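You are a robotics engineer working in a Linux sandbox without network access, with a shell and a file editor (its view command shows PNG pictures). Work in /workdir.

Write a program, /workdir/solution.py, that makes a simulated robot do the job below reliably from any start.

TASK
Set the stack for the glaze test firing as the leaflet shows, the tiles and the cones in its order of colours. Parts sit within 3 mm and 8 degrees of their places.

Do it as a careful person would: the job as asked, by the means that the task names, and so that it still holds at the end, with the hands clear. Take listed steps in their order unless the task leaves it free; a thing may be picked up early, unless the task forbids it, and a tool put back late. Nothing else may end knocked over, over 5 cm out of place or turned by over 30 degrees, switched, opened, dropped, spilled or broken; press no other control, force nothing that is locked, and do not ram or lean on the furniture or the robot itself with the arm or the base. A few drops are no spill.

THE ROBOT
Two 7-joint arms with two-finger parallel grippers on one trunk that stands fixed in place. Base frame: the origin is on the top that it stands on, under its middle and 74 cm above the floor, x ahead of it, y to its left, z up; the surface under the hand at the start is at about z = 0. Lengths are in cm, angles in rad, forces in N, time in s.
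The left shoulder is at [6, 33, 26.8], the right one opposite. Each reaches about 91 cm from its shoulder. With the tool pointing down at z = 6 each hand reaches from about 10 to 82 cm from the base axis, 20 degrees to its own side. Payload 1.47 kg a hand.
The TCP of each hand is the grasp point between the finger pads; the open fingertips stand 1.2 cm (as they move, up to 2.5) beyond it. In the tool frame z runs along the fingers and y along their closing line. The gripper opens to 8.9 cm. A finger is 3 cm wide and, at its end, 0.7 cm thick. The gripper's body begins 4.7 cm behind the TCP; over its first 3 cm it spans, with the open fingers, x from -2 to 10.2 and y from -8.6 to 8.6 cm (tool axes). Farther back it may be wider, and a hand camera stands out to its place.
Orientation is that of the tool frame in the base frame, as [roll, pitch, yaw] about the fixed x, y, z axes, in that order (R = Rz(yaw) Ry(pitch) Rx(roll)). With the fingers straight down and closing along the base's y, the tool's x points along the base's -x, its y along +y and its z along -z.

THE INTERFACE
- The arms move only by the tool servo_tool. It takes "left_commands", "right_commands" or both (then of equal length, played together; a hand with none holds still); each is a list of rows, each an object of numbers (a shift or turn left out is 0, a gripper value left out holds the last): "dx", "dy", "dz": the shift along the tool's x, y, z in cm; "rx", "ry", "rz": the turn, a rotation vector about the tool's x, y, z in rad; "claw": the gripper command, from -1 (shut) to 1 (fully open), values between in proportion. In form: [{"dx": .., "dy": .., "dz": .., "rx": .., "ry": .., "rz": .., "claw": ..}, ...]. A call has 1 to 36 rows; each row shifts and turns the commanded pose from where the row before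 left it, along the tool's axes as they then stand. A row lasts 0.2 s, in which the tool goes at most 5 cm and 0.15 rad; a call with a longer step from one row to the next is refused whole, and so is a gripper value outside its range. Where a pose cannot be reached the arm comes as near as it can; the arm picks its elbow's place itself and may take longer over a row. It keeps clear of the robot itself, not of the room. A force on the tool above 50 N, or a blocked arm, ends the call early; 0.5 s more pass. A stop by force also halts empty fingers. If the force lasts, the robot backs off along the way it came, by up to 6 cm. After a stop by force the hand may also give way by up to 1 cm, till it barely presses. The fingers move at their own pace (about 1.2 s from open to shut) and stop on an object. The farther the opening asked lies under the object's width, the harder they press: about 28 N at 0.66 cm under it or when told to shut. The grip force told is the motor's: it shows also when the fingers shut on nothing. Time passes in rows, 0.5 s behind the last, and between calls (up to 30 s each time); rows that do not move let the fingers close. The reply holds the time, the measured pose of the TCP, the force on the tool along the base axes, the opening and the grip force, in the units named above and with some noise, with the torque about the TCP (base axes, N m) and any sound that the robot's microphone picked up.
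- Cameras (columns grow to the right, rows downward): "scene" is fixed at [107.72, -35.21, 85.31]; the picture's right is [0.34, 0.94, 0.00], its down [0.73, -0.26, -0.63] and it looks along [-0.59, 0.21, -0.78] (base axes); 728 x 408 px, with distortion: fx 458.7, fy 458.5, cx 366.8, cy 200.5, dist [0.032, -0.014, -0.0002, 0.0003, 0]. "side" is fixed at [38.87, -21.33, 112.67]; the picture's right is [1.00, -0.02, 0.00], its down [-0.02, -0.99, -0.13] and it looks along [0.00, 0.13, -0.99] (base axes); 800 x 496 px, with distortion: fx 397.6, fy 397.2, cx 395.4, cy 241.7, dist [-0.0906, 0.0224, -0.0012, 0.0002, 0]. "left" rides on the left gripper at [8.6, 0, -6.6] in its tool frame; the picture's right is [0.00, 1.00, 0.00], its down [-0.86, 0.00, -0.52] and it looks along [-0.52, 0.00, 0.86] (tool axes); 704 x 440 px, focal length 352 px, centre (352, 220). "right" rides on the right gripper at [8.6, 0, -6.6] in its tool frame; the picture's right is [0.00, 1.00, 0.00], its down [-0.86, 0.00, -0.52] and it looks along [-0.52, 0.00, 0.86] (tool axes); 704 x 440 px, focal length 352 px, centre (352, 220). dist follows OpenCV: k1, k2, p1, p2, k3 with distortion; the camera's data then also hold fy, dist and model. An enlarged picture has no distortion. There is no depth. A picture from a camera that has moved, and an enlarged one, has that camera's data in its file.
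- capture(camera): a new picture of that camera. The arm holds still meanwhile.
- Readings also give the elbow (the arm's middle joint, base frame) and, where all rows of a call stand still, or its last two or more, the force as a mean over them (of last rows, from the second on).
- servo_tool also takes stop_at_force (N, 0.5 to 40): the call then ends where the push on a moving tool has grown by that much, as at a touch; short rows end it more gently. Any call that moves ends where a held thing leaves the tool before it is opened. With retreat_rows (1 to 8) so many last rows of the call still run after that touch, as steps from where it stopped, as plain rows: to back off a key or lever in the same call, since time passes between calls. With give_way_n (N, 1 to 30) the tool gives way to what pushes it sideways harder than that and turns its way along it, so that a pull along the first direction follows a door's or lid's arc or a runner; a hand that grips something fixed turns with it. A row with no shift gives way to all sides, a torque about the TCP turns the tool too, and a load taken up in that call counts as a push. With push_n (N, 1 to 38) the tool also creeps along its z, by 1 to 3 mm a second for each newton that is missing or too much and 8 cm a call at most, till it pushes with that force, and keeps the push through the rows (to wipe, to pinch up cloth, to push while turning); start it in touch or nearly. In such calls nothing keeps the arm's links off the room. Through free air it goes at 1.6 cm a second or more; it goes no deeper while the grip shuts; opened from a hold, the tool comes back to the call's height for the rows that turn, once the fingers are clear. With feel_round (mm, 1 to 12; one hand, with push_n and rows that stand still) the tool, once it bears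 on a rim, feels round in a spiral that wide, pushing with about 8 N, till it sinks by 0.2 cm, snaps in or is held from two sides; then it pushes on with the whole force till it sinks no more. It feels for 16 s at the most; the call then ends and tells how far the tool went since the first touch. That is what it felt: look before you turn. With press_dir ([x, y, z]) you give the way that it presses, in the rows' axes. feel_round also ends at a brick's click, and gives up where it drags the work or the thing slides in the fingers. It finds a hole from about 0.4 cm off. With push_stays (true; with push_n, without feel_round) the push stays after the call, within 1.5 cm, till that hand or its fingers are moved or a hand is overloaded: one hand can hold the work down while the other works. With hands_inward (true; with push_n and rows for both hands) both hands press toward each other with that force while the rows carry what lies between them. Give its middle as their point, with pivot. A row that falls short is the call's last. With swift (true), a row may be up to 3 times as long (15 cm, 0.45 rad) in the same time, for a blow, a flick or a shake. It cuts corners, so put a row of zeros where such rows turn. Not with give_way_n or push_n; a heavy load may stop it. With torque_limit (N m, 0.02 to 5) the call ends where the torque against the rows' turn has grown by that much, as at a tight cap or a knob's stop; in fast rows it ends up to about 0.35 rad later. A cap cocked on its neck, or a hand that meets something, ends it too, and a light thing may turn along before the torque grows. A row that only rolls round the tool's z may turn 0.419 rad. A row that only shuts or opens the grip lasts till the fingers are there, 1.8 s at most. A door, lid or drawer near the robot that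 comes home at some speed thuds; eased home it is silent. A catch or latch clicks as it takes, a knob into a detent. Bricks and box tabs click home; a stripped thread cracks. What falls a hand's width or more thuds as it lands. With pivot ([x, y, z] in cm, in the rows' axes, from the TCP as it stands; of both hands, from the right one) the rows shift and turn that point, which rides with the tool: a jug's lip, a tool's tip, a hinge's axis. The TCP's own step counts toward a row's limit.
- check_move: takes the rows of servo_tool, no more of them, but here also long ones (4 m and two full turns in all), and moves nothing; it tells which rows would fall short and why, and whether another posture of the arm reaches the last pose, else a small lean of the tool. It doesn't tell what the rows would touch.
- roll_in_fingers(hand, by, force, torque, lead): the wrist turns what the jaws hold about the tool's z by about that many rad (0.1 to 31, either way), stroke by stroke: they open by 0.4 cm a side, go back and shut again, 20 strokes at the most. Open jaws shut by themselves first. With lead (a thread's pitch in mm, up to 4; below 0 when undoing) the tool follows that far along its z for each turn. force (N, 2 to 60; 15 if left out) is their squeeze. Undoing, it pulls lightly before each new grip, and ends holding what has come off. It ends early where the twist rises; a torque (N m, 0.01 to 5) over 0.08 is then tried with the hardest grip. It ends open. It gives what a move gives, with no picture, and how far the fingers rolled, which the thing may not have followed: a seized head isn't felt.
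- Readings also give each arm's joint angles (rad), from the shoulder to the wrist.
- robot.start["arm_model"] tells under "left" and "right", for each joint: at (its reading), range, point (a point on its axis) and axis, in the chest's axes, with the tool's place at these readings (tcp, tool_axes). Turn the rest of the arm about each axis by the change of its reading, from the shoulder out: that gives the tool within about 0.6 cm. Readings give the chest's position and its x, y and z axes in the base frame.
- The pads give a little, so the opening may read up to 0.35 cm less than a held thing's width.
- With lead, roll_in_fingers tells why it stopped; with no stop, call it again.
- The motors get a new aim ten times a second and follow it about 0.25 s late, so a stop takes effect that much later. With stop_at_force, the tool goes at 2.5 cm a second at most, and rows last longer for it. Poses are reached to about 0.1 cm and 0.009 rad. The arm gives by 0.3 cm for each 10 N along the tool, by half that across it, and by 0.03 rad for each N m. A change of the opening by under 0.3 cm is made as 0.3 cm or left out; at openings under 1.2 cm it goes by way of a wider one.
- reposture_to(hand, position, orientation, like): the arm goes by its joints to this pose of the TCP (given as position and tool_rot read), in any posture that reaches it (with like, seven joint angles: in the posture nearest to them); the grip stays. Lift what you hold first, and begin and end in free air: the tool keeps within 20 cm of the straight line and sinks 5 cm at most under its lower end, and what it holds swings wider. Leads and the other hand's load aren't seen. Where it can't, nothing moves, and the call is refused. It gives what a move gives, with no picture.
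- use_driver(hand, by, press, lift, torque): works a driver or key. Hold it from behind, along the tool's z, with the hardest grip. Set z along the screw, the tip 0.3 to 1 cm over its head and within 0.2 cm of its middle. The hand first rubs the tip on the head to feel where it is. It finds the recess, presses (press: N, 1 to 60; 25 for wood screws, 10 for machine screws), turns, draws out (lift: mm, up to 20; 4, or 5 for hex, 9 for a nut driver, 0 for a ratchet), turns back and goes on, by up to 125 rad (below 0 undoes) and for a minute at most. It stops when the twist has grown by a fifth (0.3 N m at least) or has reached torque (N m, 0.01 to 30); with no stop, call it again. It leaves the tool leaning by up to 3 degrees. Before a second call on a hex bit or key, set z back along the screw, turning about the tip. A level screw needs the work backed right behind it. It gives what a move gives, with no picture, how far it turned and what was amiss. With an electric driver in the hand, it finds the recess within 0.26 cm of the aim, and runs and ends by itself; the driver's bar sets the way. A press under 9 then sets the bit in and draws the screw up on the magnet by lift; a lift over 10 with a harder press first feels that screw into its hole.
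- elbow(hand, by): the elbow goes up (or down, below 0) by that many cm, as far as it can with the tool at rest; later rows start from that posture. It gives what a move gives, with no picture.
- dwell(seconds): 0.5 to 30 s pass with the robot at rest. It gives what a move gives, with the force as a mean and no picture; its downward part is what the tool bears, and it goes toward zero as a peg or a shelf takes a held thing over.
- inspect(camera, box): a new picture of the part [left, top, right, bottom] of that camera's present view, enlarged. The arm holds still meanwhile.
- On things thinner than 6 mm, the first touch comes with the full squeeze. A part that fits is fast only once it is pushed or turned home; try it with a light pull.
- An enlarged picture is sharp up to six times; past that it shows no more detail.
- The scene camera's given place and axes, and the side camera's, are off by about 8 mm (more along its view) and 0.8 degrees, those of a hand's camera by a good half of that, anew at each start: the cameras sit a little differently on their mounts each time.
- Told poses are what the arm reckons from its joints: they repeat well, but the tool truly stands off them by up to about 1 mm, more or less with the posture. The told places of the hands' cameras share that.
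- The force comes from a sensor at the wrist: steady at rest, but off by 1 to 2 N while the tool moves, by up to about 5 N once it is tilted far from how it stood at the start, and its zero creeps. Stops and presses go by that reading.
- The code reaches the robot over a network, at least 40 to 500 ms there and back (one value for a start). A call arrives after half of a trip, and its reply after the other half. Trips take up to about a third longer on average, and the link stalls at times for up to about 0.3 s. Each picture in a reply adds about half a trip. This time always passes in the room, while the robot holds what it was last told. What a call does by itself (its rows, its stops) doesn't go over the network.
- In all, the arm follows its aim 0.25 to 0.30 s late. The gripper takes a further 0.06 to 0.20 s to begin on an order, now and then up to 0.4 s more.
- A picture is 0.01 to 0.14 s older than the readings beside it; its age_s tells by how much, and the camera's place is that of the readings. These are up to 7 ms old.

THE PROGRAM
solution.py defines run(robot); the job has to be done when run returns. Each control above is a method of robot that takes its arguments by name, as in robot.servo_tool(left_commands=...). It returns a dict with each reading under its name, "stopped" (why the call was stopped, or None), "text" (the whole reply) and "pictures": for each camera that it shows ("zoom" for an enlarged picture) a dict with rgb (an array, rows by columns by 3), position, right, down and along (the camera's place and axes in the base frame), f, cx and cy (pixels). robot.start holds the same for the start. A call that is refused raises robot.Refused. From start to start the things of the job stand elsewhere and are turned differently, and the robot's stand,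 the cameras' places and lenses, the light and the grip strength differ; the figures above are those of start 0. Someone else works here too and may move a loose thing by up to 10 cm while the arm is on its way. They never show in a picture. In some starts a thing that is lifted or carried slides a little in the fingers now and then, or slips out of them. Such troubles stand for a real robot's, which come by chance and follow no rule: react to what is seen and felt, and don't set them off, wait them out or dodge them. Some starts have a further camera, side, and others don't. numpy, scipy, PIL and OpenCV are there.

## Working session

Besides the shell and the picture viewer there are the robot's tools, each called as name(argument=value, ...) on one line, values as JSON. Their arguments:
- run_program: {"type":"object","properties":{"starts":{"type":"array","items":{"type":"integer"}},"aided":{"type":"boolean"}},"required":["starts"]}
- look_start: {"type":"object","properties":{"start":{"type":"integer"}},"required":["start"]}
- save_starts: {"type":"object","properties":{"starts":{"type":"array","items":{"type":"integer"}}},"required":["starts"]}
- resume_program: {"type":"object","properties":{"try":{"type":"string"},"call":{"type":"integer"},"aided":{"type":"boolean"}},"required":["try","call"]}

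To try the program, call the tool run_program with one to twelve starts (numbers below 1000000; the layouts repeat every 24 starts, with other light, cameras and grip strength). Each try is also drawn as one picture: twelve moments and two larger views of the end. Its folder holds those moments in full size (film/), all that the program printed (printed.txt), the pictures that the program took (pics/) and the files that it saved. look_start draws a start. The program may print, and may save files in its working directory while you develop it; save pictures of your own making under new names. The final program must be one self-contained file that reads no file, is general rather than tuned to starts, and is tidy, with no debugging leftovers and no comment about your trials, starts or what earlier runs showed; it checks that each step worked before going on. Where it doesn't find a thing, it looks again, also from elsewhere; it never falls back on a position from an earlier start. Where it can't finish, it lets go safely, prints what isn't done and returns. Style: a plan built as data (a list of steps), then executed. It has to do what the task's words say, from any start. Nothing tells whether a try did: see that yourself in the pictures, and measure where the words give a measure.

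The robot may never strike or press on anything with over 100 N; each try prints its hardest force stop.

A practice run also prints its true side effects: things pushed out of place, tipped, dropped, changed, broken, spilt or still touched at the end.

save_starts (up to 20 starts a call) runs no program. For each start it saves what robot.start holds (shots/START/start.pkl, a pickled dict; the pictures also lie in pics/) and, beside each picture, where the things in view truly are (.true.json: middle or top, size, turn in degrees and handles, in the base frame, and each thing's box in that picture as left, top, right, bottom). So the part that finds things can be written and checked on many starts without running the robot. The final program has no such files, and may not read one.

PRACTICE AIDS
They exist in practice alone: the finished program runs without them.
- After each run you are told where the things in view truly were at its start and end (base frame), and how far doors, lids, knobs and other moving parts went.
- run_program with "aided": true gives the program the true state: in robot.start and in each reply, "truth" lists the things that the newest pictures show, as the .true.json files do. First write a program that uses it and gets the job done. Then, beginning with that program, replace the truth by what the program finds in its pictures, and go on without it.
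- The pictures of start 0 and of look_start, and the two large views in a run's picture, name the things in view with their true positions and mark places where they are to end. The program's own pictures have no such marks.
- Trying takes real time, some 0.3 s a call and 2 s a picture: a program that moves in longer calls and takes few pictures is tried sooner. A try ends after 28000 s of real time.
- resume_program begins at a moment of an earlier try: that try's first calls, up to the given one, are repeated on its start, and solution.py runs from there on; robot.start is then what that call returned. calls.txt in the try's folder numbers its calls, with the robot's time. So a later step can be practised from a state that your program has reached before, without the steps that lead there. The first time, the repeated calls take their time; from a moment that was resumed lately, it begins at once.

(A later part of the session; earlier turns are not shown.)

```bash
cd /workdir && cat src/70_bench.py
```

```text
# ------------------------------------------------------------------- what is on the table

LEAFLET_HEIGHT, PART_HEIGHT = 27.0, 7.0
LOOSE_KINDS = [TOP_SHELF, SETTER, PLAQUE, CUP, *TILES.values(), PROP, EXTENSION, *CONES.values()]


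class Bench:
    """What is known of the table and its things, and the arms' moves among them."""

    def __init__(self, rig):
        self.rig, self.table, self.things = rig, None, []
        self.floor = LEAFLET_HEIGHT         # the hands stay above all that is not found yet
        self.shunned = []                   # hands and tool poses with which there was trouble
        self.random = np.random.default_rng(0)
        self.first_views = {name: rig.view(name, rig.robot.start["pictures"][name])
                            for name in rig.cameras}
        self.views = list(self.first_views.values())

    def of_kind(self, kind):
        return [thing for thing in self.things if thing.kind is kind]

    def others(self, *things):
        return [thing for thing in self.things if thing not in things]

    def riders(self, thing):
        """All that has been set on a thing, and on that in turn."""
        direct = [other for other in self.things if other.place and other.place.base is thing]
        return direct + [rider for other in direct for rider in self.riders(other)]

    def shift(self, thing, change):
        """Notes a change in the pose of a thing and of all that stands on it."""
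        for moved in (thing, *self.riders(thing)):
            moved.pose = change @ moved.pose

    def space(self, hand, width, load, things, alone=False):
        """An arm's space among these things; if it is alone, the other arm will make way."""
        other = self.rig.arms[other_hand(hand)]
        solids = [*MAST, BEHIND, *other.column, *solids_of(things)]
        solids += wall_solids(self.table.edge) if self.table else []
        spheres = other.spheres(self.rig.posture(other_hand(hand))[None])[0][0], other.radii + 1.5
        if alone:
            spheres = other.shoulder[None], np.array([16.0])
        return Space(self.rig.arms[hand], solids, spheres, width, load, self.floor)

    def space_now(self, hand):
        things = self.things + self.rig.carried([other_hand(hand)])
        return self.space(hand, self.rig.width(hand), self.rig.loads[hand], things)

    def need_room(self, hand, postures):
        """Makes sure that an arm's links would have room in these postures."""
        if self.space(hand, 0, None, self.things).arm_room(np.array(postures)).min() < -1:
            raise Trouble(f"the {hand} arm would have no room")

    def travel(self, hand, route):
        """Takes an arm to the last posture of a route, by other clear moves where these are not.

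        If the robot keeps refusing to swing the arm, and it has ample room, the tool is led along.
        """
        self.need_room(hand, route[-1:])
        direct = True
        for attempt in range(5):
            space, path = self.space_now(hand), np.array([self.rig.posture(hand), *route])
            if attempt or not space.passable(path[:-1], path[1:]).all():
                route = space.route(path[0], path[-1], self.random, direct)
            if route is None:
                raise Trouble(f"no clear way for the {hand} arm")
            for n, posture in enumerate(route):
                now = self.rig.posture(hand)
                if n and not space.passable(now[None], posture[None])[0]:
                    break
                led = attempt > 2 and space.arm_room(np.linspace(now, posture, 12)).min() > 3
                try:
                    stopped = (self.rig.slew if led else self.rig.swing)(hand, posture)
                except Trouble:
                    direct = False
                    break
                if stopped:
                    raise Trouble(f"the {hand} arm was stopped: {stopped}")
            else:
                return
        raise Trouble(f"the {hand} arm does not get there")

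    def make_way(self, hand, points):
        """Moves an arm well clear of the points, unless it is so already."""
        route = self.space_now(hand).retreat(self.rig.posture(hand), points, self.random)
        if route:
            note("  make way", hand, len(route))  #D
            self.travel(hand, route)

    def clear_for(self, hand, station, route=()):
        """Has the other arm make way for an arm that will take a route and work at a station."""
        arm, load = self.rig.arms[hand], self.rig.loads[hand]
        stops = [station.loaded_posture, station.posture, station.empty_posture]
        path = [self.rig.posture(hand), *route, *stops]
        centres, tools = arm.spheres(np.vstack(np.linspace(path[:-1], path[1:], 8)))
        points = [centres.reshape(-1, 3)]
        if load:
            points.append(apply(tools @ load.pose, load.kind.corners[:8]).reshape(-1, 3))
        self.make_way(other_hand(hand), np.vstack(points))
        self.need_room(hand, stops)

    def go(self, leg):
        """Takes a hand along a leg, to the outer end of its station."""
        hand, station = leg.hand, leg.station
        self.clear_for(hand, station, leg.route)
        self.travel(hand, leg.route)
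        tools = np.array([station.loaded[-1], station.empty[0], station.empty[-1]])
        now = np.tile(self.rig.posture(hand), (len(tools), 1))
        self.need_room(hand, self.rig.arms[hand].follow(now, tools, 8))

    def viewpoints(self, hand, points, needs, distances, yaw, wider):
        """Postures for a look at the points, with how much of their needs each would meet.

        wider (0 to 1) also lets in nearer, farther and flatter looks.
        """
        arm, space, draw = self.rig.arms[hand], self.space_now(hand), self.random.uniform
        count = 70
        yaws = draw(-np.pi, np.pi, count) if yaw is None else yaw + draw(-0.4, 0.4, count)
        axes = pointing(yaws, draw(-0.6, 0.3 + 0.7 * wider, count), draw(-0.3, 0.3, count))
        eyes = frame(axes) @ HAND_CAMERA
        aims = points[self.random.choice(len(points), count, p=needs / needs.sum())]
        middle = np.average(points, 0, needs)
        aims = middle + (aims - middle) * draw(0, 1, (count, 1)) * (np.ptp(points) > 0)
        far = draw(distances[0] - 4 * wider, distances[1] + 12 * wider, (count, 1))
        eyes[:, :3, 3] = aims - far * (eyes[:, :3, :3] @ (0, -0.15, 1))
        tools = eyes @ inverse(HAND_CAMERA)
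        tools = tools[space.hand_room(tools) > TRAVEL_ROOM + 0.5]
        index, q = arm.postures(tools, 16)
        index, q = index[easy(arm, q)], q[easy(arm, q)]
        good = space.arm_room(q) > 3 if len(q) else []
        index, q = index[good], q[good]
        times = travel_time(q, self.rig.posture(hand))
        things = Screens(solids_of(self.things))
        for n in np.unique(index):
            best = np.where(index == n, times, np.inf).argmin()
            view = copy.copy(self.first_views[hand])
            view.told, view.screens = tools[n] @ HAND_CAMERA, self.rig.screens(hand, q[best])
            met = shown(view, points, things) @ needs
            if met:
                yield met / (1 + 0.04 * times[best]), hand, q[best]

    def look_over(self, points, needs, distances, hands=HANDS, yaw=None):
        """Goes to where a hand camera shows the points best; returns its view, or None."""
        options = []
        for wider in (0, 0.5, 1, 1):
            options += [option for hand in hands if not self.rig.loads[hand] and len(options) < 8
                        for option in self.viewpoints(hand, points, needs, distances, yaw, wider)]
        for _, hand, posture in sorted(options, key=lambda option: -option[0])[:8]:
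            route = self.space_now(hand).route(self.rig.posture(hand), posture, self.random)
            if route:
                try:
                    self.travel(hand, route)
                    return self.rig.view(hand)
                except Trouble as trouble:
                    print(f"Choosing another viewpoint: {trouble}.")
        return None

    def look_at(self, things, distances, hands=HANDS, yaw=None):
        points = np.vstack([apply(thing.pose, thing.kind.corners) + (0, 0, 0.3) for thing in things])
        points = points[::len(points) // 200 + 1]
        return self.look_over(points, np.ones(len(points)), distances, hands, yaw)

    def measure_table(self):
        """Balances the cameras and measures the table from all views so far."""
        for camera in self.rig.cameras.values():
            camera.balance([view for view in self.views if view.camera is camera])
        views = [view for view in self.views if view.camera.table is not None]
        self.table = measure_table(views) or self.table
        return self.table

    def hand_views(self):
        return [view for view in self.views if view.camera is not self.rig.cameras["scene"]
                and view.camera.table is not None]

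    def find_wall(self):
        """Finds the wall in the first pictures; if need be the wrists turn to look around."""
        for hand in HANDS:
            tool = self.rig.tool(hand)
            if tool[2, 3] < self.floor + 5:
                self.rig.glide(hand, [at(z=self.floor + 5 - tool[2, 3]) @ tool], 3)
        turns = {hand: -1.5 * np.sign(self.rig.posture(hand)[6]) for hand in HANDS}
        for hand in HANDS * 3:
            if self.measure_table():
                return
            self.rig.swing(hand, self.rig.posture(hand) + np.eye(7)[6] * turns[hand])
            self.views.append(self.rig.view(hand))
        raise Trouble("the table's back edge is not seen")

    def cover(self, views, times, distances, most, area=None):
        """Adds views until an area, or all of the table within reach, is seen so many times."""
        left = np.inf
        for _ in range(most):
            points = (self.table.area(3) if area is None else area).reshape(-1, 3) + (0, 0, 2)
            reach = np.min([length(points - arm.shoulder) for arm in self.rig.arms.values()], 0)
            weights = (reach < 105) / (1 + (length(points - (40, 0, 0)) / 60) ** 6)
            things = Screens(solids_of(self.of_kind(LEAFLET)))
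            count = sum((shown(view, points, things) for view in views), np.zeros(len(points)))
            needs = weights * (count < times) * 0.4 ** count / weights.sum()
            note("cover", len(views), round(needs.sum(), 3))  #D
            if needs.sum() < 0.04 or 0.2 > needs.sum() > left - 0.015:
                break
            left = needs.sum()
            view = self.look_over(points, needs, distances)
            if view:
                views.append(view)
                self.views.append(view)
            if not self.things:
                self.measure_table()
        return views

    def add(self, kind):
        """Finds as many things of a kind as are still missing. Returns whether all are there."""
        missing = kind.count - len(self.of_kind(kind))
        stand, turns = kind.stands, None
        if kind is LEAFLET:
            stand, turns = at(yaw=yaw_of(self.table.edge) - np.pi / 2), [-0.14, 0, 0.14]
        if missing:
            area = self.table.area(0.5 if kind.radius < 10 else 1.5)
            found = find(kind, [stand], self.hand_views(), self.things, area, missing, turns)
            note("add", kind.name, [(*t.pose[:3, 3].round(2), round(np.degrees(yaw_of(t.pose)), 1), round(t.score, 2)) for t in found])  #D
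            self.things += found
        return len(self.of_kind(kind)) == kind.count

    def add_all(self, kinds):
        """Finds the things, with further views from elsewhere for as long as some are missing."""
        for _ in range(4):
            missing = [kind.name for kind in kinds if not self.add(kind)]
            if not missing:
                return
            self.cover([], 1, (30, 45), 6)
        raise Trouble(f"not found: {', '.join(missing)}")

    def sought(self, thing, views, reach):
        """The thing as the views show it within reach of where it was, standing or lying; or None."""
        area = self.table.area(0.5, thing.middle, reach)
        bases = [base for base in self.things if base.kind in (BOTTOM_SHELF, TOP_SHELF, RACK)
                 and length((base.middle - thing.middle)[:2]) < reach + base.kind.radius]
        matches = find(thing.kind, [at(*-thing.middle[:2]) @ thing.pose] * bool(thing.place)
                       + resting_poses(thing.kind), views, self.things, area, 3)
        for base in bases:
            stands = at(z=base.pose[2, 3] + base.kind.height) @ np.array(resting_poses(thing.kind))
            matches += [match for match in find(thing.kind, stands, views, self.things, area)
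                        if base.solids[0].distance(np.array([(*match.middle[:2], base.middle[2])])) < 0]
        results = []
        for match in matches:
            leaning = Thing(thing.kind, match.pose)
            free = freedom((1, 1, 1, 0.3, 0.3, 0.3), frame(position=thing.kind.middle))
            share = fit_one(leaning, views, self.things, free, (0.8, 0.6, 0.4, 0.3, 0.15, 0.15)).share
            results += [(share - 0.12, leaning), (settle(match, views, self.things).share, match)]
        note("  sought", [(*t.middle.round(1), t.pose[2, 2].round(1), round(s, 2)) for s, t in results])  #D
        share, found = max(results, key=lambda result: result[0], default=(0, None))
        return found if share > 0.45 else None

    def relocate(self, thing):
        """Looks for a thing that is not where it was, first round that place and then farther."""
        moved = [thing, *self.riders(thing)]
        self.things, self.floor, views = self.others(*moved), PART_HEIGHT, []
        try:
            for reach in (13, 13, 30, np.inf):
                area = self.table.area(2, thing.middle, reach)
                self.cover(views, 3 + len(views) * (reach < 20), (26, 38), 4, area)
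                found = views and self.sought(thing, views, reach)
                if found:
                    break
            else:
                raise Trouble(f"the {thing.kind.name} is not found again")
        finally:
            self.things, self.floor = self.things + moved, 0.0
        pose = aligned(thing.kind, found.pose, thing.pose)
        note("relocated", thing.kind.name, (pose - thing.pose)[:3, 3].round(1), pose[2, 2].round(1), off(found))  #D
        if not np.allclose(pose[2], thing.pose[2], atol=0.3):
            thing.place = None
        self.shift(thing, pose @ inverse(thing.pose))

    def calibrate(self):
        """Learns how each hand camera sits on its mount, from all round the marked shelf."""
        shelf, close = self.of_kind(BOTTOM_SHELF)[0], []
        for hand in HANDS:
            self.make_way(other_hand(hand), shelf.middle + grid(12, 1) + (0, 0, 35))
            for yaw in np.arange(4) * np.pi / 2:
                view = self.look_at([shelf], (22, 32), [hand], yaw)
                close += [view] if view else []
        self.views += close
        views = self.hand_views()
        freedoms = {shelf: on_table(shelf, 3, 0.3), **loose_mounts(views)}
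        fit([shelf], views, self.things, freedoms, (3, 2, 1.2, 0.8, 0.5))
        freedoms.update({view: freedom(ARM_SPREAD) for view in views})
        support = fit([shelf], views, self.things, freedoms, (0.4, 0.3, 0.15, 0.15))[shelf]
        note("calibrated", len(close), support, [(c.pose[:3, 3].round(2), rotation_vector(c.pose[:3, :3]).round(4)) for c in self.rig.cameras.values()], shelf.pose[:2, 3], np.degrees(yaw_of(shelf.pose)))  #D
        if support.share < 0.4:
            raise Trouble("the marked shelf is not seen clearly")
        for hand in HANDS:
            self.rig.cameras[hand].calibrated = True

    def add_furniture(self):
        """Adds what the parts sit on, and the empty stand for the cones."""
        tiles = [self.of_kind(kind)[0].pose for kind in TILES.values()]
        rack = Thing(RACK, at(*np.median(tiles, 0)[:2, 3], yaw=yaw_of(tiles[0])))
        settle(rack, self.hand_views(), self.things)
        rest = Thing(SHELF_REST, self.of_kind(TOP_SHELF)[0].pose @ inverse(TOP_SHELF.stands))
        self.things += [rack, rest]
        self.add(CONE_STAND)

    def read_order(self, kinds, places):
        """The order of colours in which the leaflet draws some parts at these places."""
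        leaflet = self.of_kind(LEAFLET)[0]
        sheet = leaflet.pose @ SHEET_AXES
        points, views = apply(sheet, np.c_[places, (0, 0, 0)]), self.hand_views()
        for _ in range(6):
            order = drawn_order(kinds, points, sheet, views)
            if order:
                return order
            view = self.look_over(points - 0.4 * sheet[:3, 2], np.ones(3), (24, 42),
                                  yaw=yaw_of(leaflet.pose) + np.pi / 2)
            views = [self.rig.enlarged(view, points[1])] if view else []
        raise Trouble("the leaflet is not legible")

    def survey(self):
        """Finds the wall, the leaflet and all parts, and calibrates the hand cameras."""
        self.find_wall()
        self.cover(self.hand_views(), 2, (42, 60), 9)
        self.add_all([LEAFLET, BOTTOM_SHELF])
        self.floor = PART_HEIGHT
        self.calibrate()
        settle(self.of_kind(LEAFLET)[0], self.hand_views(), self.things)
        self.add_all(LOOSE_KINDS)
        self.add_furniture()
        self.floor = 0.0


def drawn_order(kinds, points, sheet, views):
    """The order of the kinds whose colours best match the points on a sheet, if it is plain."""
    hues = {colour: np.mean(COLOURS[colour][1], 0)[:2] for colour in kinds}
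    mean = np.mean(list(hues.values()), 0)
    around = grid(0.08, 1) @ sheet[:3, :3].T
    scores = dict.fromkeys(itertools.permutations(kinds), 0.0)
    for view in views:
        rays = points - view.eye[:3, 3]
        sharpness = (rays @ sheet[:3, 2] / length(rays) ** 2).min() * view.focal[0]
        if sharpness > 6 and view.sees((points[:, None] + 8 * around).reshape(-1, 3)).all():
            rgb = pick(view.rgb, view.project(points[:, None] + around)[0]).mean(1)
            seen = tones(rgb / view.camera.table * 100)[:, :2]
            seen -= seen.mean(0)
            for order in scores:
                wanted = np.array([hues[colour] - mean for colour in order])
                scores[order] = max(scores[order], np.sum(seen * wanted)
                                    / (np.linalg.norm(wanted) * (np.linalg.norm(seen) + 0.02)))
    note("order", {"".join(c[0] for c in o): round(s, 2) for o, s in scores.items()})  #D
    second, best = sorted(scores, key=scores.get)[-2:]
    plain = scores[best] > max(0.8, scores[second] + 0.1)
    return [kinds[colour] for colour in best] if plain else None


def shown(view, points, things):
    """Which points a view shows from near and steeply enough."""
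    eye = view.eye[:3, 3]
    far = length(points - eye)
    return view.sees(points, things) & (far < 75) & (eye[2] > 2 + 0.55 * far)
```

```bash
cd /workdir && ls runs/030_start141 && cat runs/030_start141/printed.txt | head -20 && grep -n -i "block" runs/030_start141/calls.txt | head; head -5 runs/030_start141/calls.txt | cut -c1-300; cat src/50_space.py
```

```text
calls.txt
film
film.png
pics
printed.txt
solution.py
top shelf: the left arm was stopped: stopped (left hand): the arm was blocked (forearm on something outside); the commanded pose is now the measured one.
top shelf: the left arm would have no room.
The stack is set as the leaflet shows it.
1 1.3 s servo_tool
2 2.6 s servo_tool
3 4.8 s reposture_to
4 4.9 s capture
5 7.9 s reposture_to
# ------------------------------------------------------------------------ room to move in

TRAVEL_ROOM = 2.0       # kept around the hand and its load on free moves
WAYPOINT_ROOM = 2.4     # and where such a move turns
TIGHT_ROOM = 0.15       # kept around the fingers beside a part
ARM_ROOM = 1.2          # kept around the arm's links on top of either
BENT_WRIST = 0.3        # the robot finds no way to a wrist that is straighter than this
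COLUMN_ROOM = 3.0       # the robot keeps the body of a hand this far from its arm's column
WELL_AWAY = 20.0        # an arm that makes way takes the middles of its links this far off
FAR = 5.0               # more room than this does not matter

# The camera mast between the arms, and the space behind the robot's table.
MAST = [Solid(corners) for corners in (
    cylinder(5.1, 0, 4.2, corners=12), cylinder(3.8, 4, 7.2, corners=12),
    box((-11, 7.7), (-3, 3), (6.8, 9.7)),
    np.vstack([ring(2.3, 9, x=-1, corners=8), ring(2.3, 70, x=-15.6, corners=8)]),
    box((-24, 8), (-10, 10), (62, 100)))]
BEHIND = Solid(box((-100, -28), (-100, 100), (-1, 32)))


def wall_solids(wall):
    """The wall and the shelf on it, from the pose of the table's back edge (x into the wall)."""
    return [Solid(box(xs, (-200, 200), zs)).moved(wall)
            for xs, zs in (((1, 100), (-10, 200)), ((-21, 100), (71, 200)))]


def nearest(solids, points, reach):
    """Each point's distance from the solids, up to that reach."""
    distance = np.full(len(points), float(reach))
    order = np.argsort(points[:, 2])
    x, y, z = points[order].T
    for solid in solids:
        low, high = solid.low - reach, solid.high + reach
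        a, b = np.searchsorted(z, (low[2], high[2]))
        near = order[a:b][(x[a:b] > low[0]) & (x[a:b] < high[0])
                          & (y[a:b] > low[1]) & (y[a:b] < high[1])]
        if len(near):
            distance[near] = np.minimum(distance[near], solid.distance(points[near]))
    return distance


class Space:
    """The room that an arm has among solids, above a floor and beside the other arm's spheres.

    load is what the hand holds, as a thing in the tool's axes.
    """

    def __init__(self, arm, solids, spheres, width, load=None, floor=0.0):
        self.arm, self.solids, self.spheres, self.floor, self.load = arm, solids, spheres, floor, load
        self.points, self.extra = hand_skin(round(width, 1))
        self.body, self.fingers = (self.points[(self.extra > 0.3) == body] for body in (True, False))
        self.bulk = HAND_SOLIDS[:3]
        if load:
            more = apply(load.pose, load.kind.skin)
            self.points, self.extra = np.vstack([self.points, more]), np.r_[self.extra, 0 * more[:, 0]]
            self.bulk = self.bulk + load.solids
        self.peaks = np.vstack([s.corners[::len(s.corners) // 9 + 1] for s in solids])

    def hand_room(self, tools):
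        points = apply(tools, self.points)
        room = nearest(self.solids + self.arm.column, points.reshape(-1, 3), TRAVEL_ROOM + 1)
        room = np.minimum(room.reshape(points.shape[:2]), points[..., 2] - self.floor) - self.extra
        pose, peak = np.nonzero(length(self.peaks - tools[:, None, :3, 3]) < 25)
        local = np.einsum("nji,nj->ni", tools[pose, :3, :3], self.peaks[peak] - tools[pose, :3, 3])
        column = self.arm.column[0].distance(apply(tools, self.body)) - COLUMN_ROOM
        shield = self.arm.shield.distance(apply(tools, self.fingers))
        room = np.hstack([room, column, shield - 4 * self.extra[:len(self.fingers)]]).min(1)
        np.minimum.at(room, pose, nearest(self.bulk, local, TRAVEL_ROOM + 1))
        return room

    def arm_room(self, q):
        centres, tools = self.arm.spheres(q)
        links, radii = self.arm.links, self.arm.radii
        outer = centres[:, links < 7]
        room = nearest(self.solids, outer.reshape(-1, 3), FAR + 7).reshape(outer.shape[:2])
        room = np.minimum(room, outer[..., 2] - self.floor * (links[links < 7] > 4))
        room = (room - radii[links < 7]).min(1)
        column = self.arm.column[0].distance(centres[:, (links > 4) & (links < 7)])
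        room = np.minimum(room, column.min(1) - 5)
        if self.load:
            corners = apply(tools @ self.load.pose, self.load.kind.corners[:8])
            centres = np.concatenate([centres, corners], 1)
            links, radii = np.r_[links, [7] * 8], np.r_[radii, [1] * 8]
        for these, (those, sizes) in (
                (links > 0, self.spheres),
                (links > 5, (centres[:, links < 4], radii[links < 4] - 1)),
                (links > 6, (centres[:, links == 4], radii[links == 4] - 1))):
            apart = length(centres[:, these, None] - those[..., None, :, :])
            room = np.minimum(room, (apart - radii[these, None] - sizes).min((1, 2)))
        return room - ARM_ROOM

    def room(self, q):
        room = self.arm_room(q)
        free = room > -2
        if free.any():
            room[free] = np.minimum(room[free], self.hand_room(self.arm.tool(q[free])))
        return room

    def lean(self, tools):
        """How far a shelf in the hand leans; any other load may lean as it likes."""
        if not self.load or self.load.kind is not TOP_SHELF:
            return np.zeros(len(tools))
        return np.arccos((tools @ self.load.pose)[:, 2, 2].clip(-1, 1))

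    def passable(self, starts, ends):
        """Which of these straight moves of the joints are clear and keep to the arm's rules."""
        first, last = self.arm.tool(starts)[:, :3, 3], self.arm.tool(ends)[:, :3, 3]
        rooms = np.c_[self.room(starts), self.room(ends)] - 0.3
        sweep = np.abs(ends - starts) @ (40, 40, 30, 30, 15, 15, 8)
        good = (starts[:, 5] * ends[:, 5] > 0) | (self.load is None)
        for parts in 2 ** np.arange(1, 8):
            index = np.repeat(np.flatnonzero(good & (sweep / parts > 1.5)), parts // 2)
            if not len(index):
                break
            share = np.resize(np.arange(1, parts, 2) / parts, len(index))[:, None]
            q = starts[index] + share * (ends - starts)[index]
            tools, a, b = self.arm.tool(q), first[index], last[index]
            tcp = tools[:, :3, 3]
            along = np.sum((tcp - a) * (b - a), axis=1) / (length(b - a) ** 2 + 1e-6)
            fine = ((length(tcp - a - along.clip(0, 1)[:, None] * (b - a)) < 16)
                    & (tcp[:, 2] > np.minimum(a[:, 2], b[:, 2]) - 3.5) & (self.lean(tools) < 0.2))
            good[index[~fine]] = False
            needed = (rooms[index] + 0.05 * sweep[index, None] * np.c_[share, 1 - share]).min(1)
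            index, q, needed = (a[good[index]] for a in (index, q, needed))
            if len(index):
                good[index[self.room(q) < needed.clip(max=TRAVEL_ROOM)]] = False
        return good

    def raised(self, q, height):
        tools = self.arm.tool(q)
        for share in (0.25, 0.5, 0.75, 1):
            q = self.arm.follow(q, at(z=height * share) @ tools, 1)
        return q

    def usable(self, q, ends, room=WAYPOINT_ROOM):
        """Those of some postures that have room, and are no harder to take than those at the ends."""
        q = q[(self.arm.room_in_joints(q) > 0.12) & (self.lean(self.arm.tool(q)) < 0.05)
              & (sag(self.arm, q) < max(0, *sag(self.arm, ends)))
              & (np.outer(q[:, 5], [1, *np.sign(ends[:, 5])]).max(1) > BENT_WRIST)]
        return q[self.room(q) > room] if len(q) else q

    def waypoints(self, start, goal, spread, random):
        """Free postures scattered round the way between two postures."""
        ends = np.array([start, goal])
        high = [self.raised(ends, height) for height in (6, 12, 22)]
        share = random.uniform(0, 1, (90, 1)).round(1)
        q = high[1][0] + share * (high[1][1] - high[1][0]) + random.normal(0, spread, (90, 7))
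        for _ in range(4 if self.load and self.load.kind is TOP_SHELF else 0):
            loads = self.arm.tool(q) @ self.load.pose
            level = frame(spin(2, np.arctan2(loads[:, 1, 0], loads[:, 0, 0])), loads[:, :3, 3])
            q = self.arm.follow(q, level @ inverse(self.load.pose), 2)
        return self.usable(np.vstack([*high, q]), ends)

    def grow(self, tree, samples):
        """Adds to a tree of (cost, path) the postures that a clear move reaches from a near tip."""
        if len(samples):
            costs, tips = ends_of(tree)
            prices = travel_time(samples[:, None], tips)
            parents = (prices + 0.2 * costs).argmin(1)
            for n in np.flatnonzero(self.passable(tips[parents], samples)):
                cost, path = tree[parents[n]]
                tree.append((cost + prices[n, parents[n]], path + [samples[n]]))

    def resting_postures(self, random, count=500):
        """Easy postures with the hand at random free places round the arm."""
        draw = random.uniform
        places = self.arm.shoulder + draw((-30, -40, -5), (80, 40, 40), (count, 3))
        tools = frame(pointing(draw(-np.pi, np.pi, count), draw(0, 1.4, count)), places)
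        q = self.arm.postures(tools[self.hand_room(tools) > WAYPOINT_ROOM], 10)[1]
        return q[easy(self.arm, q)]

    def sprouts(self, tree, centres, random):
        """Postures into which a tree may grow: toward resting postures, and toward some centres.

        While it is in a tight place, any posture with more room than it has will do.
        """
        tips = ends_of(tree)[1]
        scattered = random.normal(random.choice(centres, 250), 0.6)
        aims = np.vstack([self.resting_postures(random), scattered])
        near = tips[travel_time(aims[:, None], tips).argmin(1)]
        q = near + (aims - near) * random.uniform(0.05, 1.2, (len(aims), 1)).clip(max=1)
        room = min(WAYPOINT_ROOM, self.room(tips[-20:]).max() + 0.05)
        return self.usable(random.permutation(q), tips[:1], room)

    def route(self, start, goal, random, direct=True):
        """Postures that lead from start to goal by clear moves, or None."""
        if direct and self.passable(start[None], goal[None])[0]:
            return [goal]
        if self.load and start[5] * goal[5] < 0:
            return None
        trees = [[(0.0, [start])], [(0.0, [goal])]]
        tried = {(0, 0)}
        for spread in (0.15, 0.3, 0.45, 0.6, 0.8, 0.5, 1.0, 0.7, 1.2):
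            samples = self.waypoints(start, goal, spread, random)
            for tree, other in (trees, trees[::-1]):
                self.grow(tree, samples)
                if spread > 0.45 and not self.load:
                    self.grow(tree, self.sprouts(tree, ends_of(tree + other)[1], random)[:120])
            (out, a), (back, b) = map(ends_of, trees)
            joins = travel_time(a[:, None], b)
            ranking = np.argsort(joins * (2 + len(tried) / 20) + out[:, None] + back, axis=None)
            pairs = (divmod(int(n), len(b)) for n in ranking)
            pairs = list(itertools.islice((pair for pair in pairs if pair not in tried), 80))
            tried.update(pairs)
            i, j = np.reshape(pairs, (-1, 2)).T.astype(int)
            joined = self.passable(a[i], b[j]) if pairs else np.zeros(0, bool)
            if joined.any():
                best = np.where(joined, joins[i, j] + out[i] + back[j], np.inf).argmin()
                return self.shortened(trees[0][i[best]][1] + trees[1][j[best]][1][::-1], direct)
        return None

    def retreat(self, start, points, random):
        """Postures that lead the arm by clear moves well away from some points, or as far as can be."""
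        tree, points = [(0.0, [start])], cKDTree(points)

        def rate(q):
            """How far the arm is from the points, and the merit of that."""
            centres, tools = self.arm.spheres(q)
            far = points.query(centres[:, self.arm.links > 2])[0]
            least = far.min(1)
            return least, (3 * least.clip(max=WELL_AWAY) + least.clip(max=26) + far.clip(max=26).mean(1)
                           - 4 * tools[:, 2, 2] - 1.5 * travel_time(q, start))

        for n in range(16):
            tips = ends_of(tree)[1]
            least, merits = rate(tips)
            if n != 1 and least[merits.argmax()] > WELL_AWAY - n / 4:
                break
            q = self.sprouts(tree, tips[np.argsort(-merits)[:3 * n + 3]], random)
            self.grow(tree, q[np.argsort(random.normal(0, 5 * n, len(q)) - rate(q)[1])[:80]])
        return self.shortened(tree[rate(ends_of(tree)[1])[1].argmax()][1], True)

    def shortened(self, path, direct):
        """The path without its start and without the postures that can be left out."""
        path, kept, here = np.array(path), [], 0
        while here < len(path) - 1:
            clear = self.passable(np.tile(path[here], (len(path) - here - 1, 1)), path[here + 1:])
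            clear[-1] &= direct or here > 0
            here += 1 + max(np.flatnonzero(clear), default=0)
            kept.append(path[here])
        return kept


def ends_of(tree):
    """The costs and the last postures of a tree's paths."""
    return np.array([cost for cost, _ in tree]), np.array([path[-1] for _, path in tree])


def sag(arm, q):
    """How far the upper arm leans past the point at which the robot raises its elbow by itself."""
    elbow, wrist = arm.chain(q)[1][:, 3:5, 2].T
    return np.abs(q[:, 1]) - np.where(wrist > elbow + 12, 0.9, 1.2)


def easy(arm, q):
    """Which postures the robot readily takes and leaves."""
    return (arm.room_in_joints(q) > 0.25) & (sag(arm, q) < 0) & (q[:, 5] > BENT_WRIST)


def travel_time(a, b):
    """About how many seconds a move between postures takes; the wrist is slow to bend over."""
    change = np.abs(a - b)
    return (1.2 * change.any(-1) + 0.8 * change.max(-1) + 0.5 * change @ (1, 1, 0.8, 0.8, 0.5, 0.5, 0.1)
            + 5 * (a[..., 5] * b[..., 5] < 0))
```

```bash
cd /workdir && ls runs/030_start141/film | head -20; wc -l runs/030_start141/calls.txt; awk '{print}' runs/030_start141/calls.txt | awk 'NR>1{d=$2-p; printf "%s %s %s (%.1f)\n",$1,$2,$4,d} {p=$2}' | sed -n '230,420p' | paste - - - | column -t | cut -c1-200
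```

```text
00_0s.png
01_40s.png
02_67s.png
03_109s.png
04_179s.png
05_246s.png
06_311s.png
07_443s.png
08_629s.png
09_820s.png
10_913s.png
11_1031s.png
503 runs/030_start141/calls.txtbash: column: command not found
```

View /workdir/runs/030_start141/film.png

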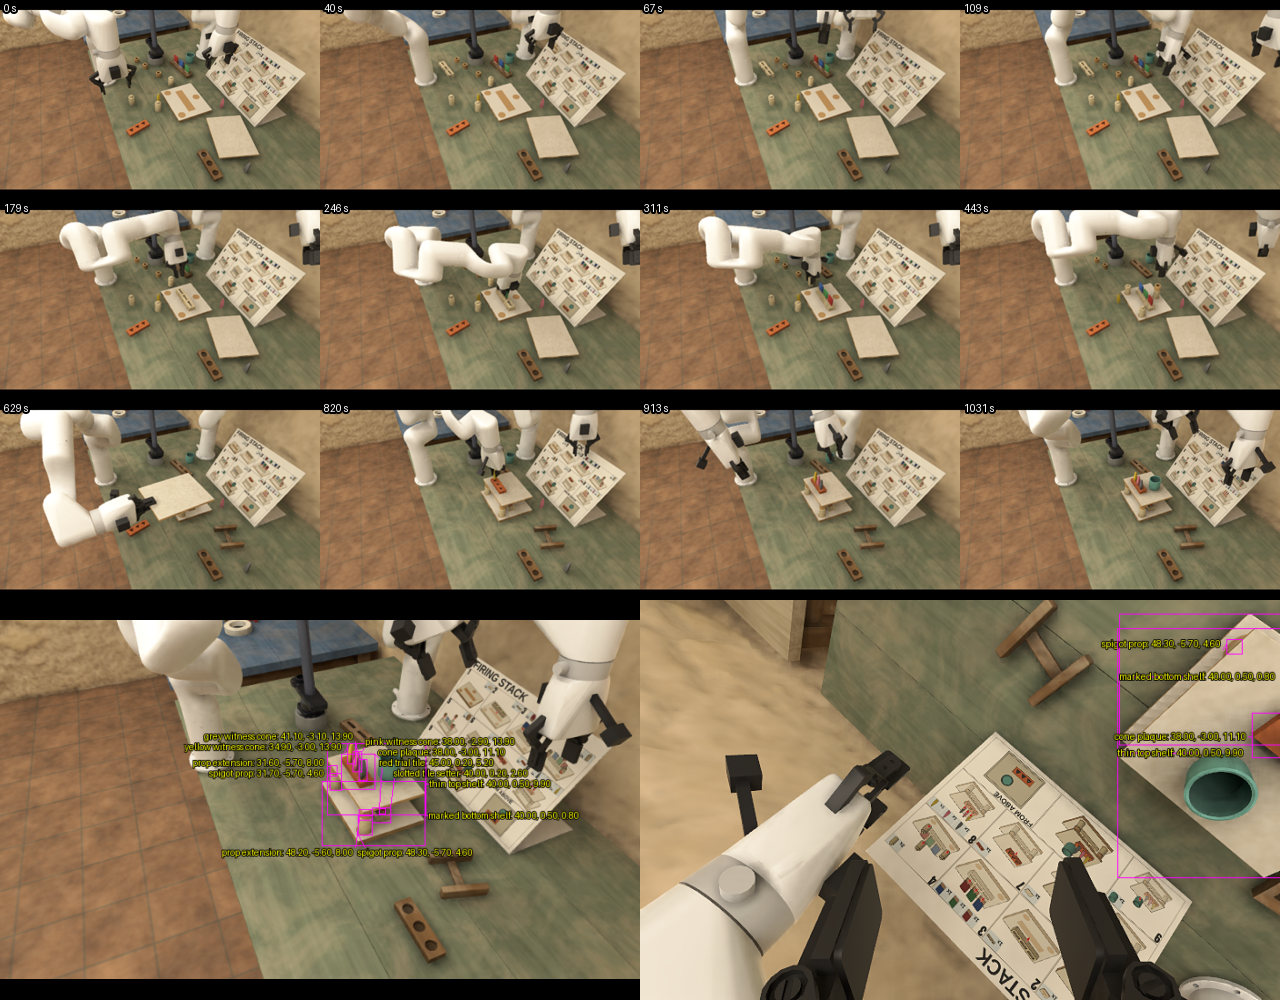

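```bash
cd /workdir && awk 'NR>1{d=$2-p; printf "%s %s %s(%.1f)\n",$1,$2,substr($4,1,5),d} {p=$2}' runs/030_start141/calls.txt | sed -n '245,345p' | paste - - - - - ; ls runs/030_start141/pics | grep json | sed -n '85,125p' | tr '\n' ' '; cat src/60_rig.py
```

```text
246 496.2 servo(1.5)	247 496.3 captu(0.1)	248 500.0 servo(3.7)	249 502.7 repos(2.7)	250 504.8 repos(2.1)
251 506.7 repos(1.9)	252 508.2 repos(1.5)	253 508.4 captu(0.2)	254 512.5 servo(4.1)	255 512.7 captu(0.2)
256 517.5 servo(4.8)	257 518.4 servo(0.9)	258 519.7 servo(1.3)	259 522.5 servo(2.8)	260 522.7 captu(0.2)
261 525.3 repos(2.6)	262 525.4 captu(0.1)	263 528.1 repos(2.7)	264 528.3 captu(0.2)	265 531.2 repos(2.9)
266 531.3 captu(0.1)	267 533.4 repos(2.1)	268 533.6 captu(0.2)	269 543.3 servo(9.7)	270 547.0 repos(3.7)
271 548.9 repos(1.9)	272 550.8 repos(1.9)	273 552.8 repos(2.0)	274 552.9 captu(0.1)	275 555.1 servo(2.2)
276 555.2 captu(0.1)	277 558.3 servo(3.1)	278 559.8 servo(1.5)	279 565.9 servo(6.1)	280 566.8 servo(0.9)
281 579.0 repos(12.2)	282 581.1 repos(2.1)	283 582.6 repos(1.5)	284 584.9 repos(2.3)	285 586.6 servo(1.7)
286 587.5 servo(0.9)	287 591.7 repos(4.2)	288 593.6 repos(1.9)	289 593.7 captu(0.1)	290 598.3 repos(4.6)
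291 598.5 captu(0.2)	292 599.9 servo(1.4)	293 604.0 repos(4.1)	294 604.9 servo(0.9)	295 628.9 repos(24.0)
296 630.7 repos(1.8)	297 632.5 servo(1.8)	298 636.6 repos(4.1)	299 639.4 repos(2.8)	300 639.5 captu(0.1)
301 642.2 repos(2.7)	302 645.2 repos(3.0)	303 647.5 repos(2.3)	304 647.6 captu(0.1)	305 648.9 servo(1.3)
306 652.5 repos(3.6)	307 654.5 repos(2.0)	308 656.4 servo(1.9)	309 658.7 servo(2.3)	310 660.2 servo(1.5)
311 661.7 servo(1.5)	312 663.8 servo(2.1)	313 680.5 repos(16.7)	314 682.4 repos(1.9)	315 685.5 repos(3.1)
316 687.5 repos(2.0)	317 690.1 repos(2.6)	318 692.2 repos(2.1)	319 693.6 repos(1.4)	320 695.3 servo(1.7)
321 700.2 repos(4.9)	322 700.3 captu(0.1)	323 704.1 repos(3.8)	324 704.4 captu(0.3)	325 705.6 servo(1.2)
326 707.5 repos(1.9)	327 709.2 servo(1.7)	328 711.5 servo(2.3)	329 713.2 servo(1.7)	330 714.7 servo(1.5)
331 717.6 servo(2.9)	332 720.1 repos(2.5)	333 722.1 repos(2.0)	334 725.7 repos(3.6)	335 727.5 repos(1.8)
336 727.6 captu(0.1)	337 730.3 repos(2.7)	338 732.0 repos(1.7)	339 732.2 captu(0.2)	340 735.8 repos(3.6)
341 737.5 repos(1.7)	342 737.7 captu(0.2)	343 740.2 repos(2.5)	344 743.8 servo(3.6)	345 747.1 servo(3.3)
346 748.8 servo(1.7)				
281_right.json 283_right.json 287_right.json 293_right.json 295_right.json 301_right.json 303_right.json 305_left.json 307_left.json 309_right.json 316_right.json 318_right.json 332_left.json 334_left.json 344_left.json 348_left.json 368_right.json 370_right.json 382_left.json 385_left.json 389_left.json 398_right.json 400_left.json 402_left.json 405_right.json 407_right.json 411_right.json 415_right.json 417_right.json 422_right.json 425_right.json 427_right.json 430_right.json 433_right.json 436_right.json 442_right.json 444_right.json 447_right.json 450_left.json 452_left.json 455_left.json # -----------------------------------------------------------------------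 driving the arms

class Rig:
    """The arms and cameras, with their latest readings and what each hand holds."""

    def __init__(self, robot):
        self.robot, self.readings, self.tools = robot, {}, {}
        self.read(robot.start)
        self.mounts = {hand: [] for hand in HANDS}      # the camera in the tool's axes, per picture
        self.arms = {hand: Arm(robot.start, hand) for hand in HANDS}
        self.cameras = {name: Camera() for name in ("scene", *HANDS)}
        self.aims = {hand: self.tool(hand) for hand in HANDS}
        self.loads = dict.fromkeys(HANDS)       # things with their poses in the tool's axes

    def call(self, control, **arguments):
        try:
            reply = getattr(self.robot, control)(**arguments)
        except self.robot.Refused as refusal:
            raise Trouble(f"the robot refused: {refusal}") from refusal
        self.read(reply)
        return reply

    def read(self, reply):
        self.readings.update(reply)
        for hand in HANDS if "left_position" in reply else ():
            turn = Rotation.from_euler("xyz", reply[f"{hand}_tool_rot"]).as_matrix()
            self.tools[hand] = frame(turn, reply[f"{hand}_position"])

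    def tool(self, hand):
        return self.tools[hand]

    def posture(self, hand):
        return self.readings[f"{hand}_joint angles"] * self.arms[hand].sign

    def width(self, hand):
        return float(np.clip(self.readings[f"{hand}_width"], 0, FULL_OPENING))

    def carried(self, hands=HANDS):
        """What these hands hold, in the base frame."""
        return [Thing(self.loads[hand].kind, self.tool(hand) @ self.loads[hand].pose)
                for hand in hands if self.loads[hand]]

    def screens(self, hand=None, posture=None, loaded=True):
        """The robot as it stands, or with one arm in another posture."""
        solids, centres, radii = MAST + solids_of(self.carried() if loaded else []), [], []
        for name, arm in self.arms.items():
            q = posture if name == hand else self.posture(name)
            tool = arm.tool(q) if name == hand else self.tool(name)
            gripper = finger_solids(round(self.width(name), 1)) + HAND_SOLIDS[:2]
            solids += arm.column + [solid.moved(tool) for solid in gripper]
            centres.append(arm.spheres(q[None])[0][0, arm.links < 7])
            radii.append(arm.radii[arm.links < 7])
        return Screens(solids, np.vstack(centres), np.concatenate(radii))

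    def view(self, name, picture=None):
        """A camera's view. A hand's picture also tells just where the tool stood for it."""
        picture = picture or self.call("capture", camera=name)["pictures"][name]
        view = View(picture, self.cameras[name], self.screens(), self.screens(loaded=False))
        if name in HANDS:
            self.mounts[name].append(inverse(self.tools[name]) @ view.told)
            mount = np.median(self.mounts[name], 0)
            mount = frame(Rotation.from_matrix(mount[:3, :3]).as_matrix(), mount[:3, 3])
            self.tools[name] = view.told @ inverse(mount)
        return view

    def enlarged(self, view, point):
        """A new view from where that one has just been taken, enlarged round a point."""
        name = next(name for name, camera in self.cameras.items() if camera is view.camera)
        size = np.array(view.rgb.shape[1::-1]) // 4
        corner = (view.project(point)[0].ravel() - size / 2).clip(0, 3 * size).astype(int)
        reply = self.call("inspect", camera=name, box=np.r_[corner, corner + size].tolist())
        return self.view(name, reply["pictures"]["zoom"])

    def jaws(self, hand, width):
        """Opens or shuts the jaws to a width; with 0 they grip."""
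        self.call("servo_tool", **{f"{hand}_commands": [{"claw": 2 * width / FULL_OPENING - 1}]})

    def on_aim(self, hand):
        distance, angle = gap(self.aims[hand], self.tool(hand))
        return distance < 0.15 and angle < 0.014

    def glide(self, hand, poses, pace, guard=None):
        """Moves the tool through the poses, pace cm a row. Returns why it stopped, or None.

        The rows go on from the last aim, unless the tool stands well off it.
        """
        rows, here = [], self.aims[hand] if self.on_aim(hand) else self.tool(hand)
        for pose in poses:
            distance, angle = gap(here, pose)
            count = max(1, int(np.ceil(max(distance / pace, angle / min(0.12, 0.06 * pace)))))
            path = [between(here, pose, n / count) for n in range(count + 1)]
            for a, b in itertools.pairwise(path):
                step = inverse(a) @ b
                values = (*step[:3, 3], *rotation_vector(step[:3, :3]))
                rows.append(dict(zip(("dx", "dy", "dz", "rx", "ry", "rz"), map(float, values))))
            here = pose
        options, self.aims[hand] = {"stop_at_force": guard} if guard else {}, here
        for n in range(0, len(rows), 36):
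            reply = self.call("servo_tool", **{f"{hand}_commands": rows[n:n + 36]}, **options)
            if reply["stopped"]:
                return reply["stopped"]
        return None

    def slew(self, hand, posture):
        """Leads the tool along the way of a swing, for when the robot refuses that."""
        postures = np.linspace(self.posture(hand), posture, 12)[1:]
        stopped = self.glide(hand, self.arms[hand].tool(postures), 0.5, 12)
        return stopped or ("it fell short" if gap(self.aims[hand], self.tool(hand))[0] > 1 else None)

    def swing(self, hand, posture):
        """Moves the arm by its joints. Returns why it stopped, or None."""
        arm = self.arms[hand]
        tool = self.aims[hand] = arm.tool(posture)
        return self.call("reposture_to", hand=hand, position=tool[:3, 3].tolist(),
                         orientation=Rotation.from_matrix(tool[:3, :3]).as_euler("xyz").tolist(),
                         like=(posture * arm.sign).tolist())["stopped"]
```

```bash
cd /workdir && grep -n "shunned" src/*.py && sed -n 1,217p src/75_planner.py
```

```text
src/70_bench.py:13:        self.shunned = []                   # hands and tool poses with which there was trouble
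src/75_planner.py:29:            for tool in (tool for shunned, tool in self.bench.shunned if shunned == hand):
src/99_run.py:165:            self.bench.shunned.append((self.leg.hand, self.leg.station.empty[0]))
# ---------------------------------------------------------------------- planning a transfer

# A station that a hand goes to, and the postures that lead there.
Leg = namedtuple("Leg", "hand station route")
# A hand, the stations at which it takes a thing and sets it down, and the cost of that.
Option = namedtuple("Option", "cost hand source target")
Transfer = namedtuple("Transfer", "leg goal")


class Planner:
    """Plans how a thing gets to a pose while the other things stay where they are."""

    def __init__(self, bench, thing, things=None):
        self.bench, self.rig, self.thing, self.kind = bench, bench.rig, thing, thing.kind
        self.riders, self.known = bench.riders(thing), {}
        self.things = bench.others(thing, *self.riders) if things is None else things
        self.fallen = thing in bench.things and thing.pose[2, 2] < 0.9 and bool(thing.kind.falls)
        self.grips = fallen_grips(thing) if self.fallen else grips_of(thing.kind)

    def space(self, hand, width, load=None, also=()):
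        """An arm's space. What stands on the thing only counts where the thing itself does."""
        things = [*self.things, *also, *self.riders * bool(also)]
        return self.bench.space(hand, width, load, things, alone=True)

    def stations(self, pose, hand, grip):
        key = pose.tobytes(), hand, grip.tool.tobytes(), grip.askew
            found = stations(self.kind, pose, grip, functools.partial(self.space, hand))
            for tool in (tool for shunned, tool in self.bench.shunned if shunned == hand):
                found = [s._replace(cost=s.cost + 40 * np.less(gap(s.empty[0], tool), (5, 0.5)).all())
                         for s in found]
            found.sort(key=lambda station: station.cost)
            self.known[key] = [station for station in found if station.cost < grip.cost + 80]

    def reachable(self):
        """Whether a hand can get at the thing with a plain grip."""
        return any(self.stations(self.thing.pose, hand, grip)
                   for grip in self.grips if grip.cost < 20 for hand in HANDS)

    def empty_leg(self, hand, station, pose):
        """The way of an empty hand to a station at the thing, or None."""
        space = self.space(hand, station.opening, None, [Thing(self.kind, pose)])
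        route = space.route(self.rig.posture(hand), station.empty_posture, self.bench.random)
        return route and Leg(hand, station, route)

    def loaded_leg(self, hand, station, begin):
        """The way of a hand that holds the thing from a posture to a station, or None."""
        space = self.space(hand, station.grip.width, Thing(self.kind, inverse(station.grip.tool)))
        route = space.route(begin, station.loaded_posture, self.bench.random)
        return route and Leg(hand, station, route)

    def options(self, start, goal, onward=False):
        """The cheapest pairs of stations at which one arm can take the thing and set it down."""
        options = []
        for grip, hand in itertools.product(self.grips, HANDS):
            if len(options) > 12 and grip.cost + 12 > min(option.cost for option in options):
                break
            ends = (start, hand, grip), (goal, hand, grip._replace(askew=0))
            if not all(self.stations(*end) for end in (ends[::-1] if onward else ends)):
                continue
            sources, targets = (self.stations(*end) for end in ends)
            starts, stops = (np.array([s.loaded_posture for s in end]) for end in (sources, targets))
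            reach = travel_time(np.array([s.empty_posture for s in sources]), self.rig.posture(hand))
            costs = np.add.outer(0.6 * reach + [s.cost for s in sources], [t.cost for t in targets])
            costs += travel_time(starts[:, None], stops)
            costs[np.outer(starts[:, 5], stops[:, 5]) < 0] = np.inf
            for _ in range(5):
                i, j = np.unravel_index(costs.argmin(), costs.shape)
                if costs[i, j] < np.inf:
                    options.append(Option(costs[i, j], hand, sources[i], targets[j]))
                costs[np.ix_(length(starts - starts[i]) < 1.5, length(stops - stops[j]) < 1.5)] = np.inf
        return sorted(options, key=lambda option: option.cost)

    def routed(self, options, start):
        """The leg to the source of the first option for which there are clear routes, or None."""
        for _, hand, source, target in options[:14]:
            onward = self.loaded_leg(hand, target, source.loaded_posture)
            leg = onward and self.empty_leg(hand, source, start)
            if leg:
                return leg
        return None

    def direct(self, goal):
        start = self.thing.pose
        options = [option for option in self.options(start, goal) if not option.source.grip.askew]
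        leg = self.routed(options, start)
        return leg and Transfer(leg, goal)

    def pickup(self, goal):
        """A transfer that only gets the thing into a hand, or None."""
        sources = [(hand, station) for grip, hand in itertools.product(self.grips, HANDS)
                   for station in unlike(self.stations(self.thing.pose, hand, grip), 2)]
        for hand, station in sorted(sources, key=lambda source: source[1].cost)[:14]:
            leg = self.empty_leg(hand, station, self.thing.pose)
            if leg:
                return Transfer(leg, goal)
        return None

    def parking_places(self, keep_off, lying=False):
        """Poses at which the thing can stand or lie on the table for a while, away from some points."""
        places = self.bench.table.area(3)[3:-3, 3:-3].reshape(-1, 3)
        room = nearest(MAST + solids_of(self.things), places + (0, 0, 1), 20) - self.kind.radius
        for point in keep_off:
            room = np.minimum(room, length((places - point)[:, :2]) - 20)
        reach = np.array([length((places - arm.shoulder)[:, :2]) for arm in self.rig.arms.values()])
        costs = (np.abs(reach.min(0) - 40) + 0.3 * reach.max(0) + 5 * (9 - room).clip(0)
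                 + 0.2 * length(places - keep_off[-1]))
        costs[(room < 2) | (reach.min(0) < 20)] = np.inf
        poses, draw = [], self.bench.random.uniform
        rests = [r for r in resting_poses(self.kind) if abs(r[2, 2]) < 0.1] if lying else [at()]
        while len(poses) < 16 and costs.min() < np.inf:
            best = places[costs.argmin()]
            poses += [at(*best, draw(-np.pi, np.pi)) @ rest for rest in (rests * 2)[:2]]
            costs[length(places - best) < 8] = np.inf
        return poses

    def ledges(self):
        """Poses in which a fallen cone lies on the tile rack, its tip jutting out for a good grip."""
        if self.kind.turns != 3 or abs(self.thing.pose[2, 3] - RACK.height - 0.5) < 0.15:
            return []
        rack, lying = self.bench.of_kind(RACK)[0].pose, at(z=RACK.height) @ resting_poses(self.kind)[1]
        rims = [at(x, -2.05) for x in (0, -2.9, 2.9, -7, 7)] + [at(yaw=np.pi / 2) @ at(y=-8.8)]
        poses = [rack @ turn @ rim @ lying for rim in rims for turn in symmetries(RACK)]
        return [pose for pose in poses
                if any(self.stations(pose, hand, grip) for grip in self.grips[:2] for hand in HANDS)]

    def parking(self, places, goal=None):
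        """A transfer to one of these poses; with a goal, to one from where another leads there."""
        pairs = []
        for place in places:
            first = self.options(self.thing.pose, place)
            second = first and (goal is None or self.options(place, goal, True))
            if second:
                cost = first[0].cost + (0 if goal is None else second[0].cost)
                pairs.append((cost, place, first, second))
            if len(pairs) > 3:
                break
        for _, place, first, second in sorted(pairs, key=lambda pair: pair[0]):
            leg = (goal is None or self.routed(second, place)) and self.routed(first, self.thing.pose)
            if leg:
                return Transfer(leg, place)
        return None

    def transfer(self, goal):
        """The next transfer on the thing's way to the goal, or None."""
        if self.kind is TOP_SHELF:
            return self.direct(goal) or self.pickup(goal)
        places = functools.partial(self.parking_places, [goal[:3, 3]])
        if self.fallen:
            return (self.parking(self.ledges()) or self.parking(places())
                    or self.parking(places(lying=True)))
        return self.direct(goal) or self.parking(places(), goal)

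    def targets(self, hand, grip, goal, begin):
        """The stations at the goal, each with its cost from a posture, the cheapest first."""
        pairs = [(s.cost + 2 * travel_time(s.loaded_posture, begin), s)
                 for s in self.stations(goal, hand, grip) if s.loaded_posture[5] * begin[5] > 0]
        return sorted(pairs, key=lambda pair: pair[0])

    def delivery(self, hand, grip, goal, begin, tries=6):
        """The leg on which a hand that holds the thing brings it to the goal, or None."""
        targets = unlike([station for _, station in self.targets(hand, grip, goal, begin)], tries)
        return next(filter(None, (self.loaded_leg(hand, station, begin) for station in targets)), None)

    def meetings(self, giver, grip, grips, goal):
        """Poses in the air with a station for either hand, as (cost, pose, given, taken)."""
        taker, random = other_hand(giver), self.bench.random

        def onward(taken):
            targets = self.targets(taker, taken.grip, goal, taken.loaded_posture)
            return targets[0][0] if targets else 50

        for _ in range(120):
            pose = at(*random.uniform((22, -30, 18, -np.pi), (65, 30, 38, np.pi)))
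            given = self.targets(giver, grip, pose, self.rig.posture(giver))[:12:4]
            for n in random.permutation(len(grips))[:5 if given else 0]:
                meetings = [(cost + b.cost + onward(b), pose, a, b)
                            for b in unlike(self.stations(pose, taker, grips[n]), 5)
                            for cost, a in given if self.apart({giver: a, taker: b}) > 3]
                if meetings:
                    yield min(meetings, key=lambda meeting: meeting[0])

    def handover(self, giver, grip, goal):
        """A pose in the air, the giver's leg to it, and the station at which the other hand takes over.

        If no grip that suits the goal can be had, any other one is a step on the way.
        """
        taker = other_hand(giver)
        level = [other for other in self.grips if not other.wedge]
        useful = [other for other in level if self.stations(goal, taker, other)]
        for grips in filter(None, (useful, useful, level, level)):
            meetings = itertools.islice(self.meetings(giver, grip, grips, goal), 40)
            for _, pose, given, taken in sorted(meetings, key=lambda meeting: meeting[0])[:8]:
                leg = self.loaded_leg(giver, given, self.rig.posture(giver))
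                if leg and (grips is level
                            or self.delivery(taker, taken.grip, goal, taken.loaded_posture, 2)):
                    return pose, leg, taken
        raise Trouble("the hands find no place to meet")

    def apart(self, stations):
        """The least room between the arms while they come to and leave their stations."""
        a, b = (arm.spheres(np.array([stations[hand].posture, stations[hand].empty_posture]))[0]
                for hand, arm in self.rig.arms.items())
        radii = np.add.outer(*(arm.radii for arm in self.rig.arms.values()))
        return (length(a[:, None, :, None] - b[:, None]) - radii).min()


def unlike(stations, count):
    """The first so many stations whose postures differ well from each other."""
    kept = []
    for station in stations:
        if len(kept) < count and all(length(station.posture - other.posture) > 1 for other in kept):
            kept.append(station)
    return kept
```

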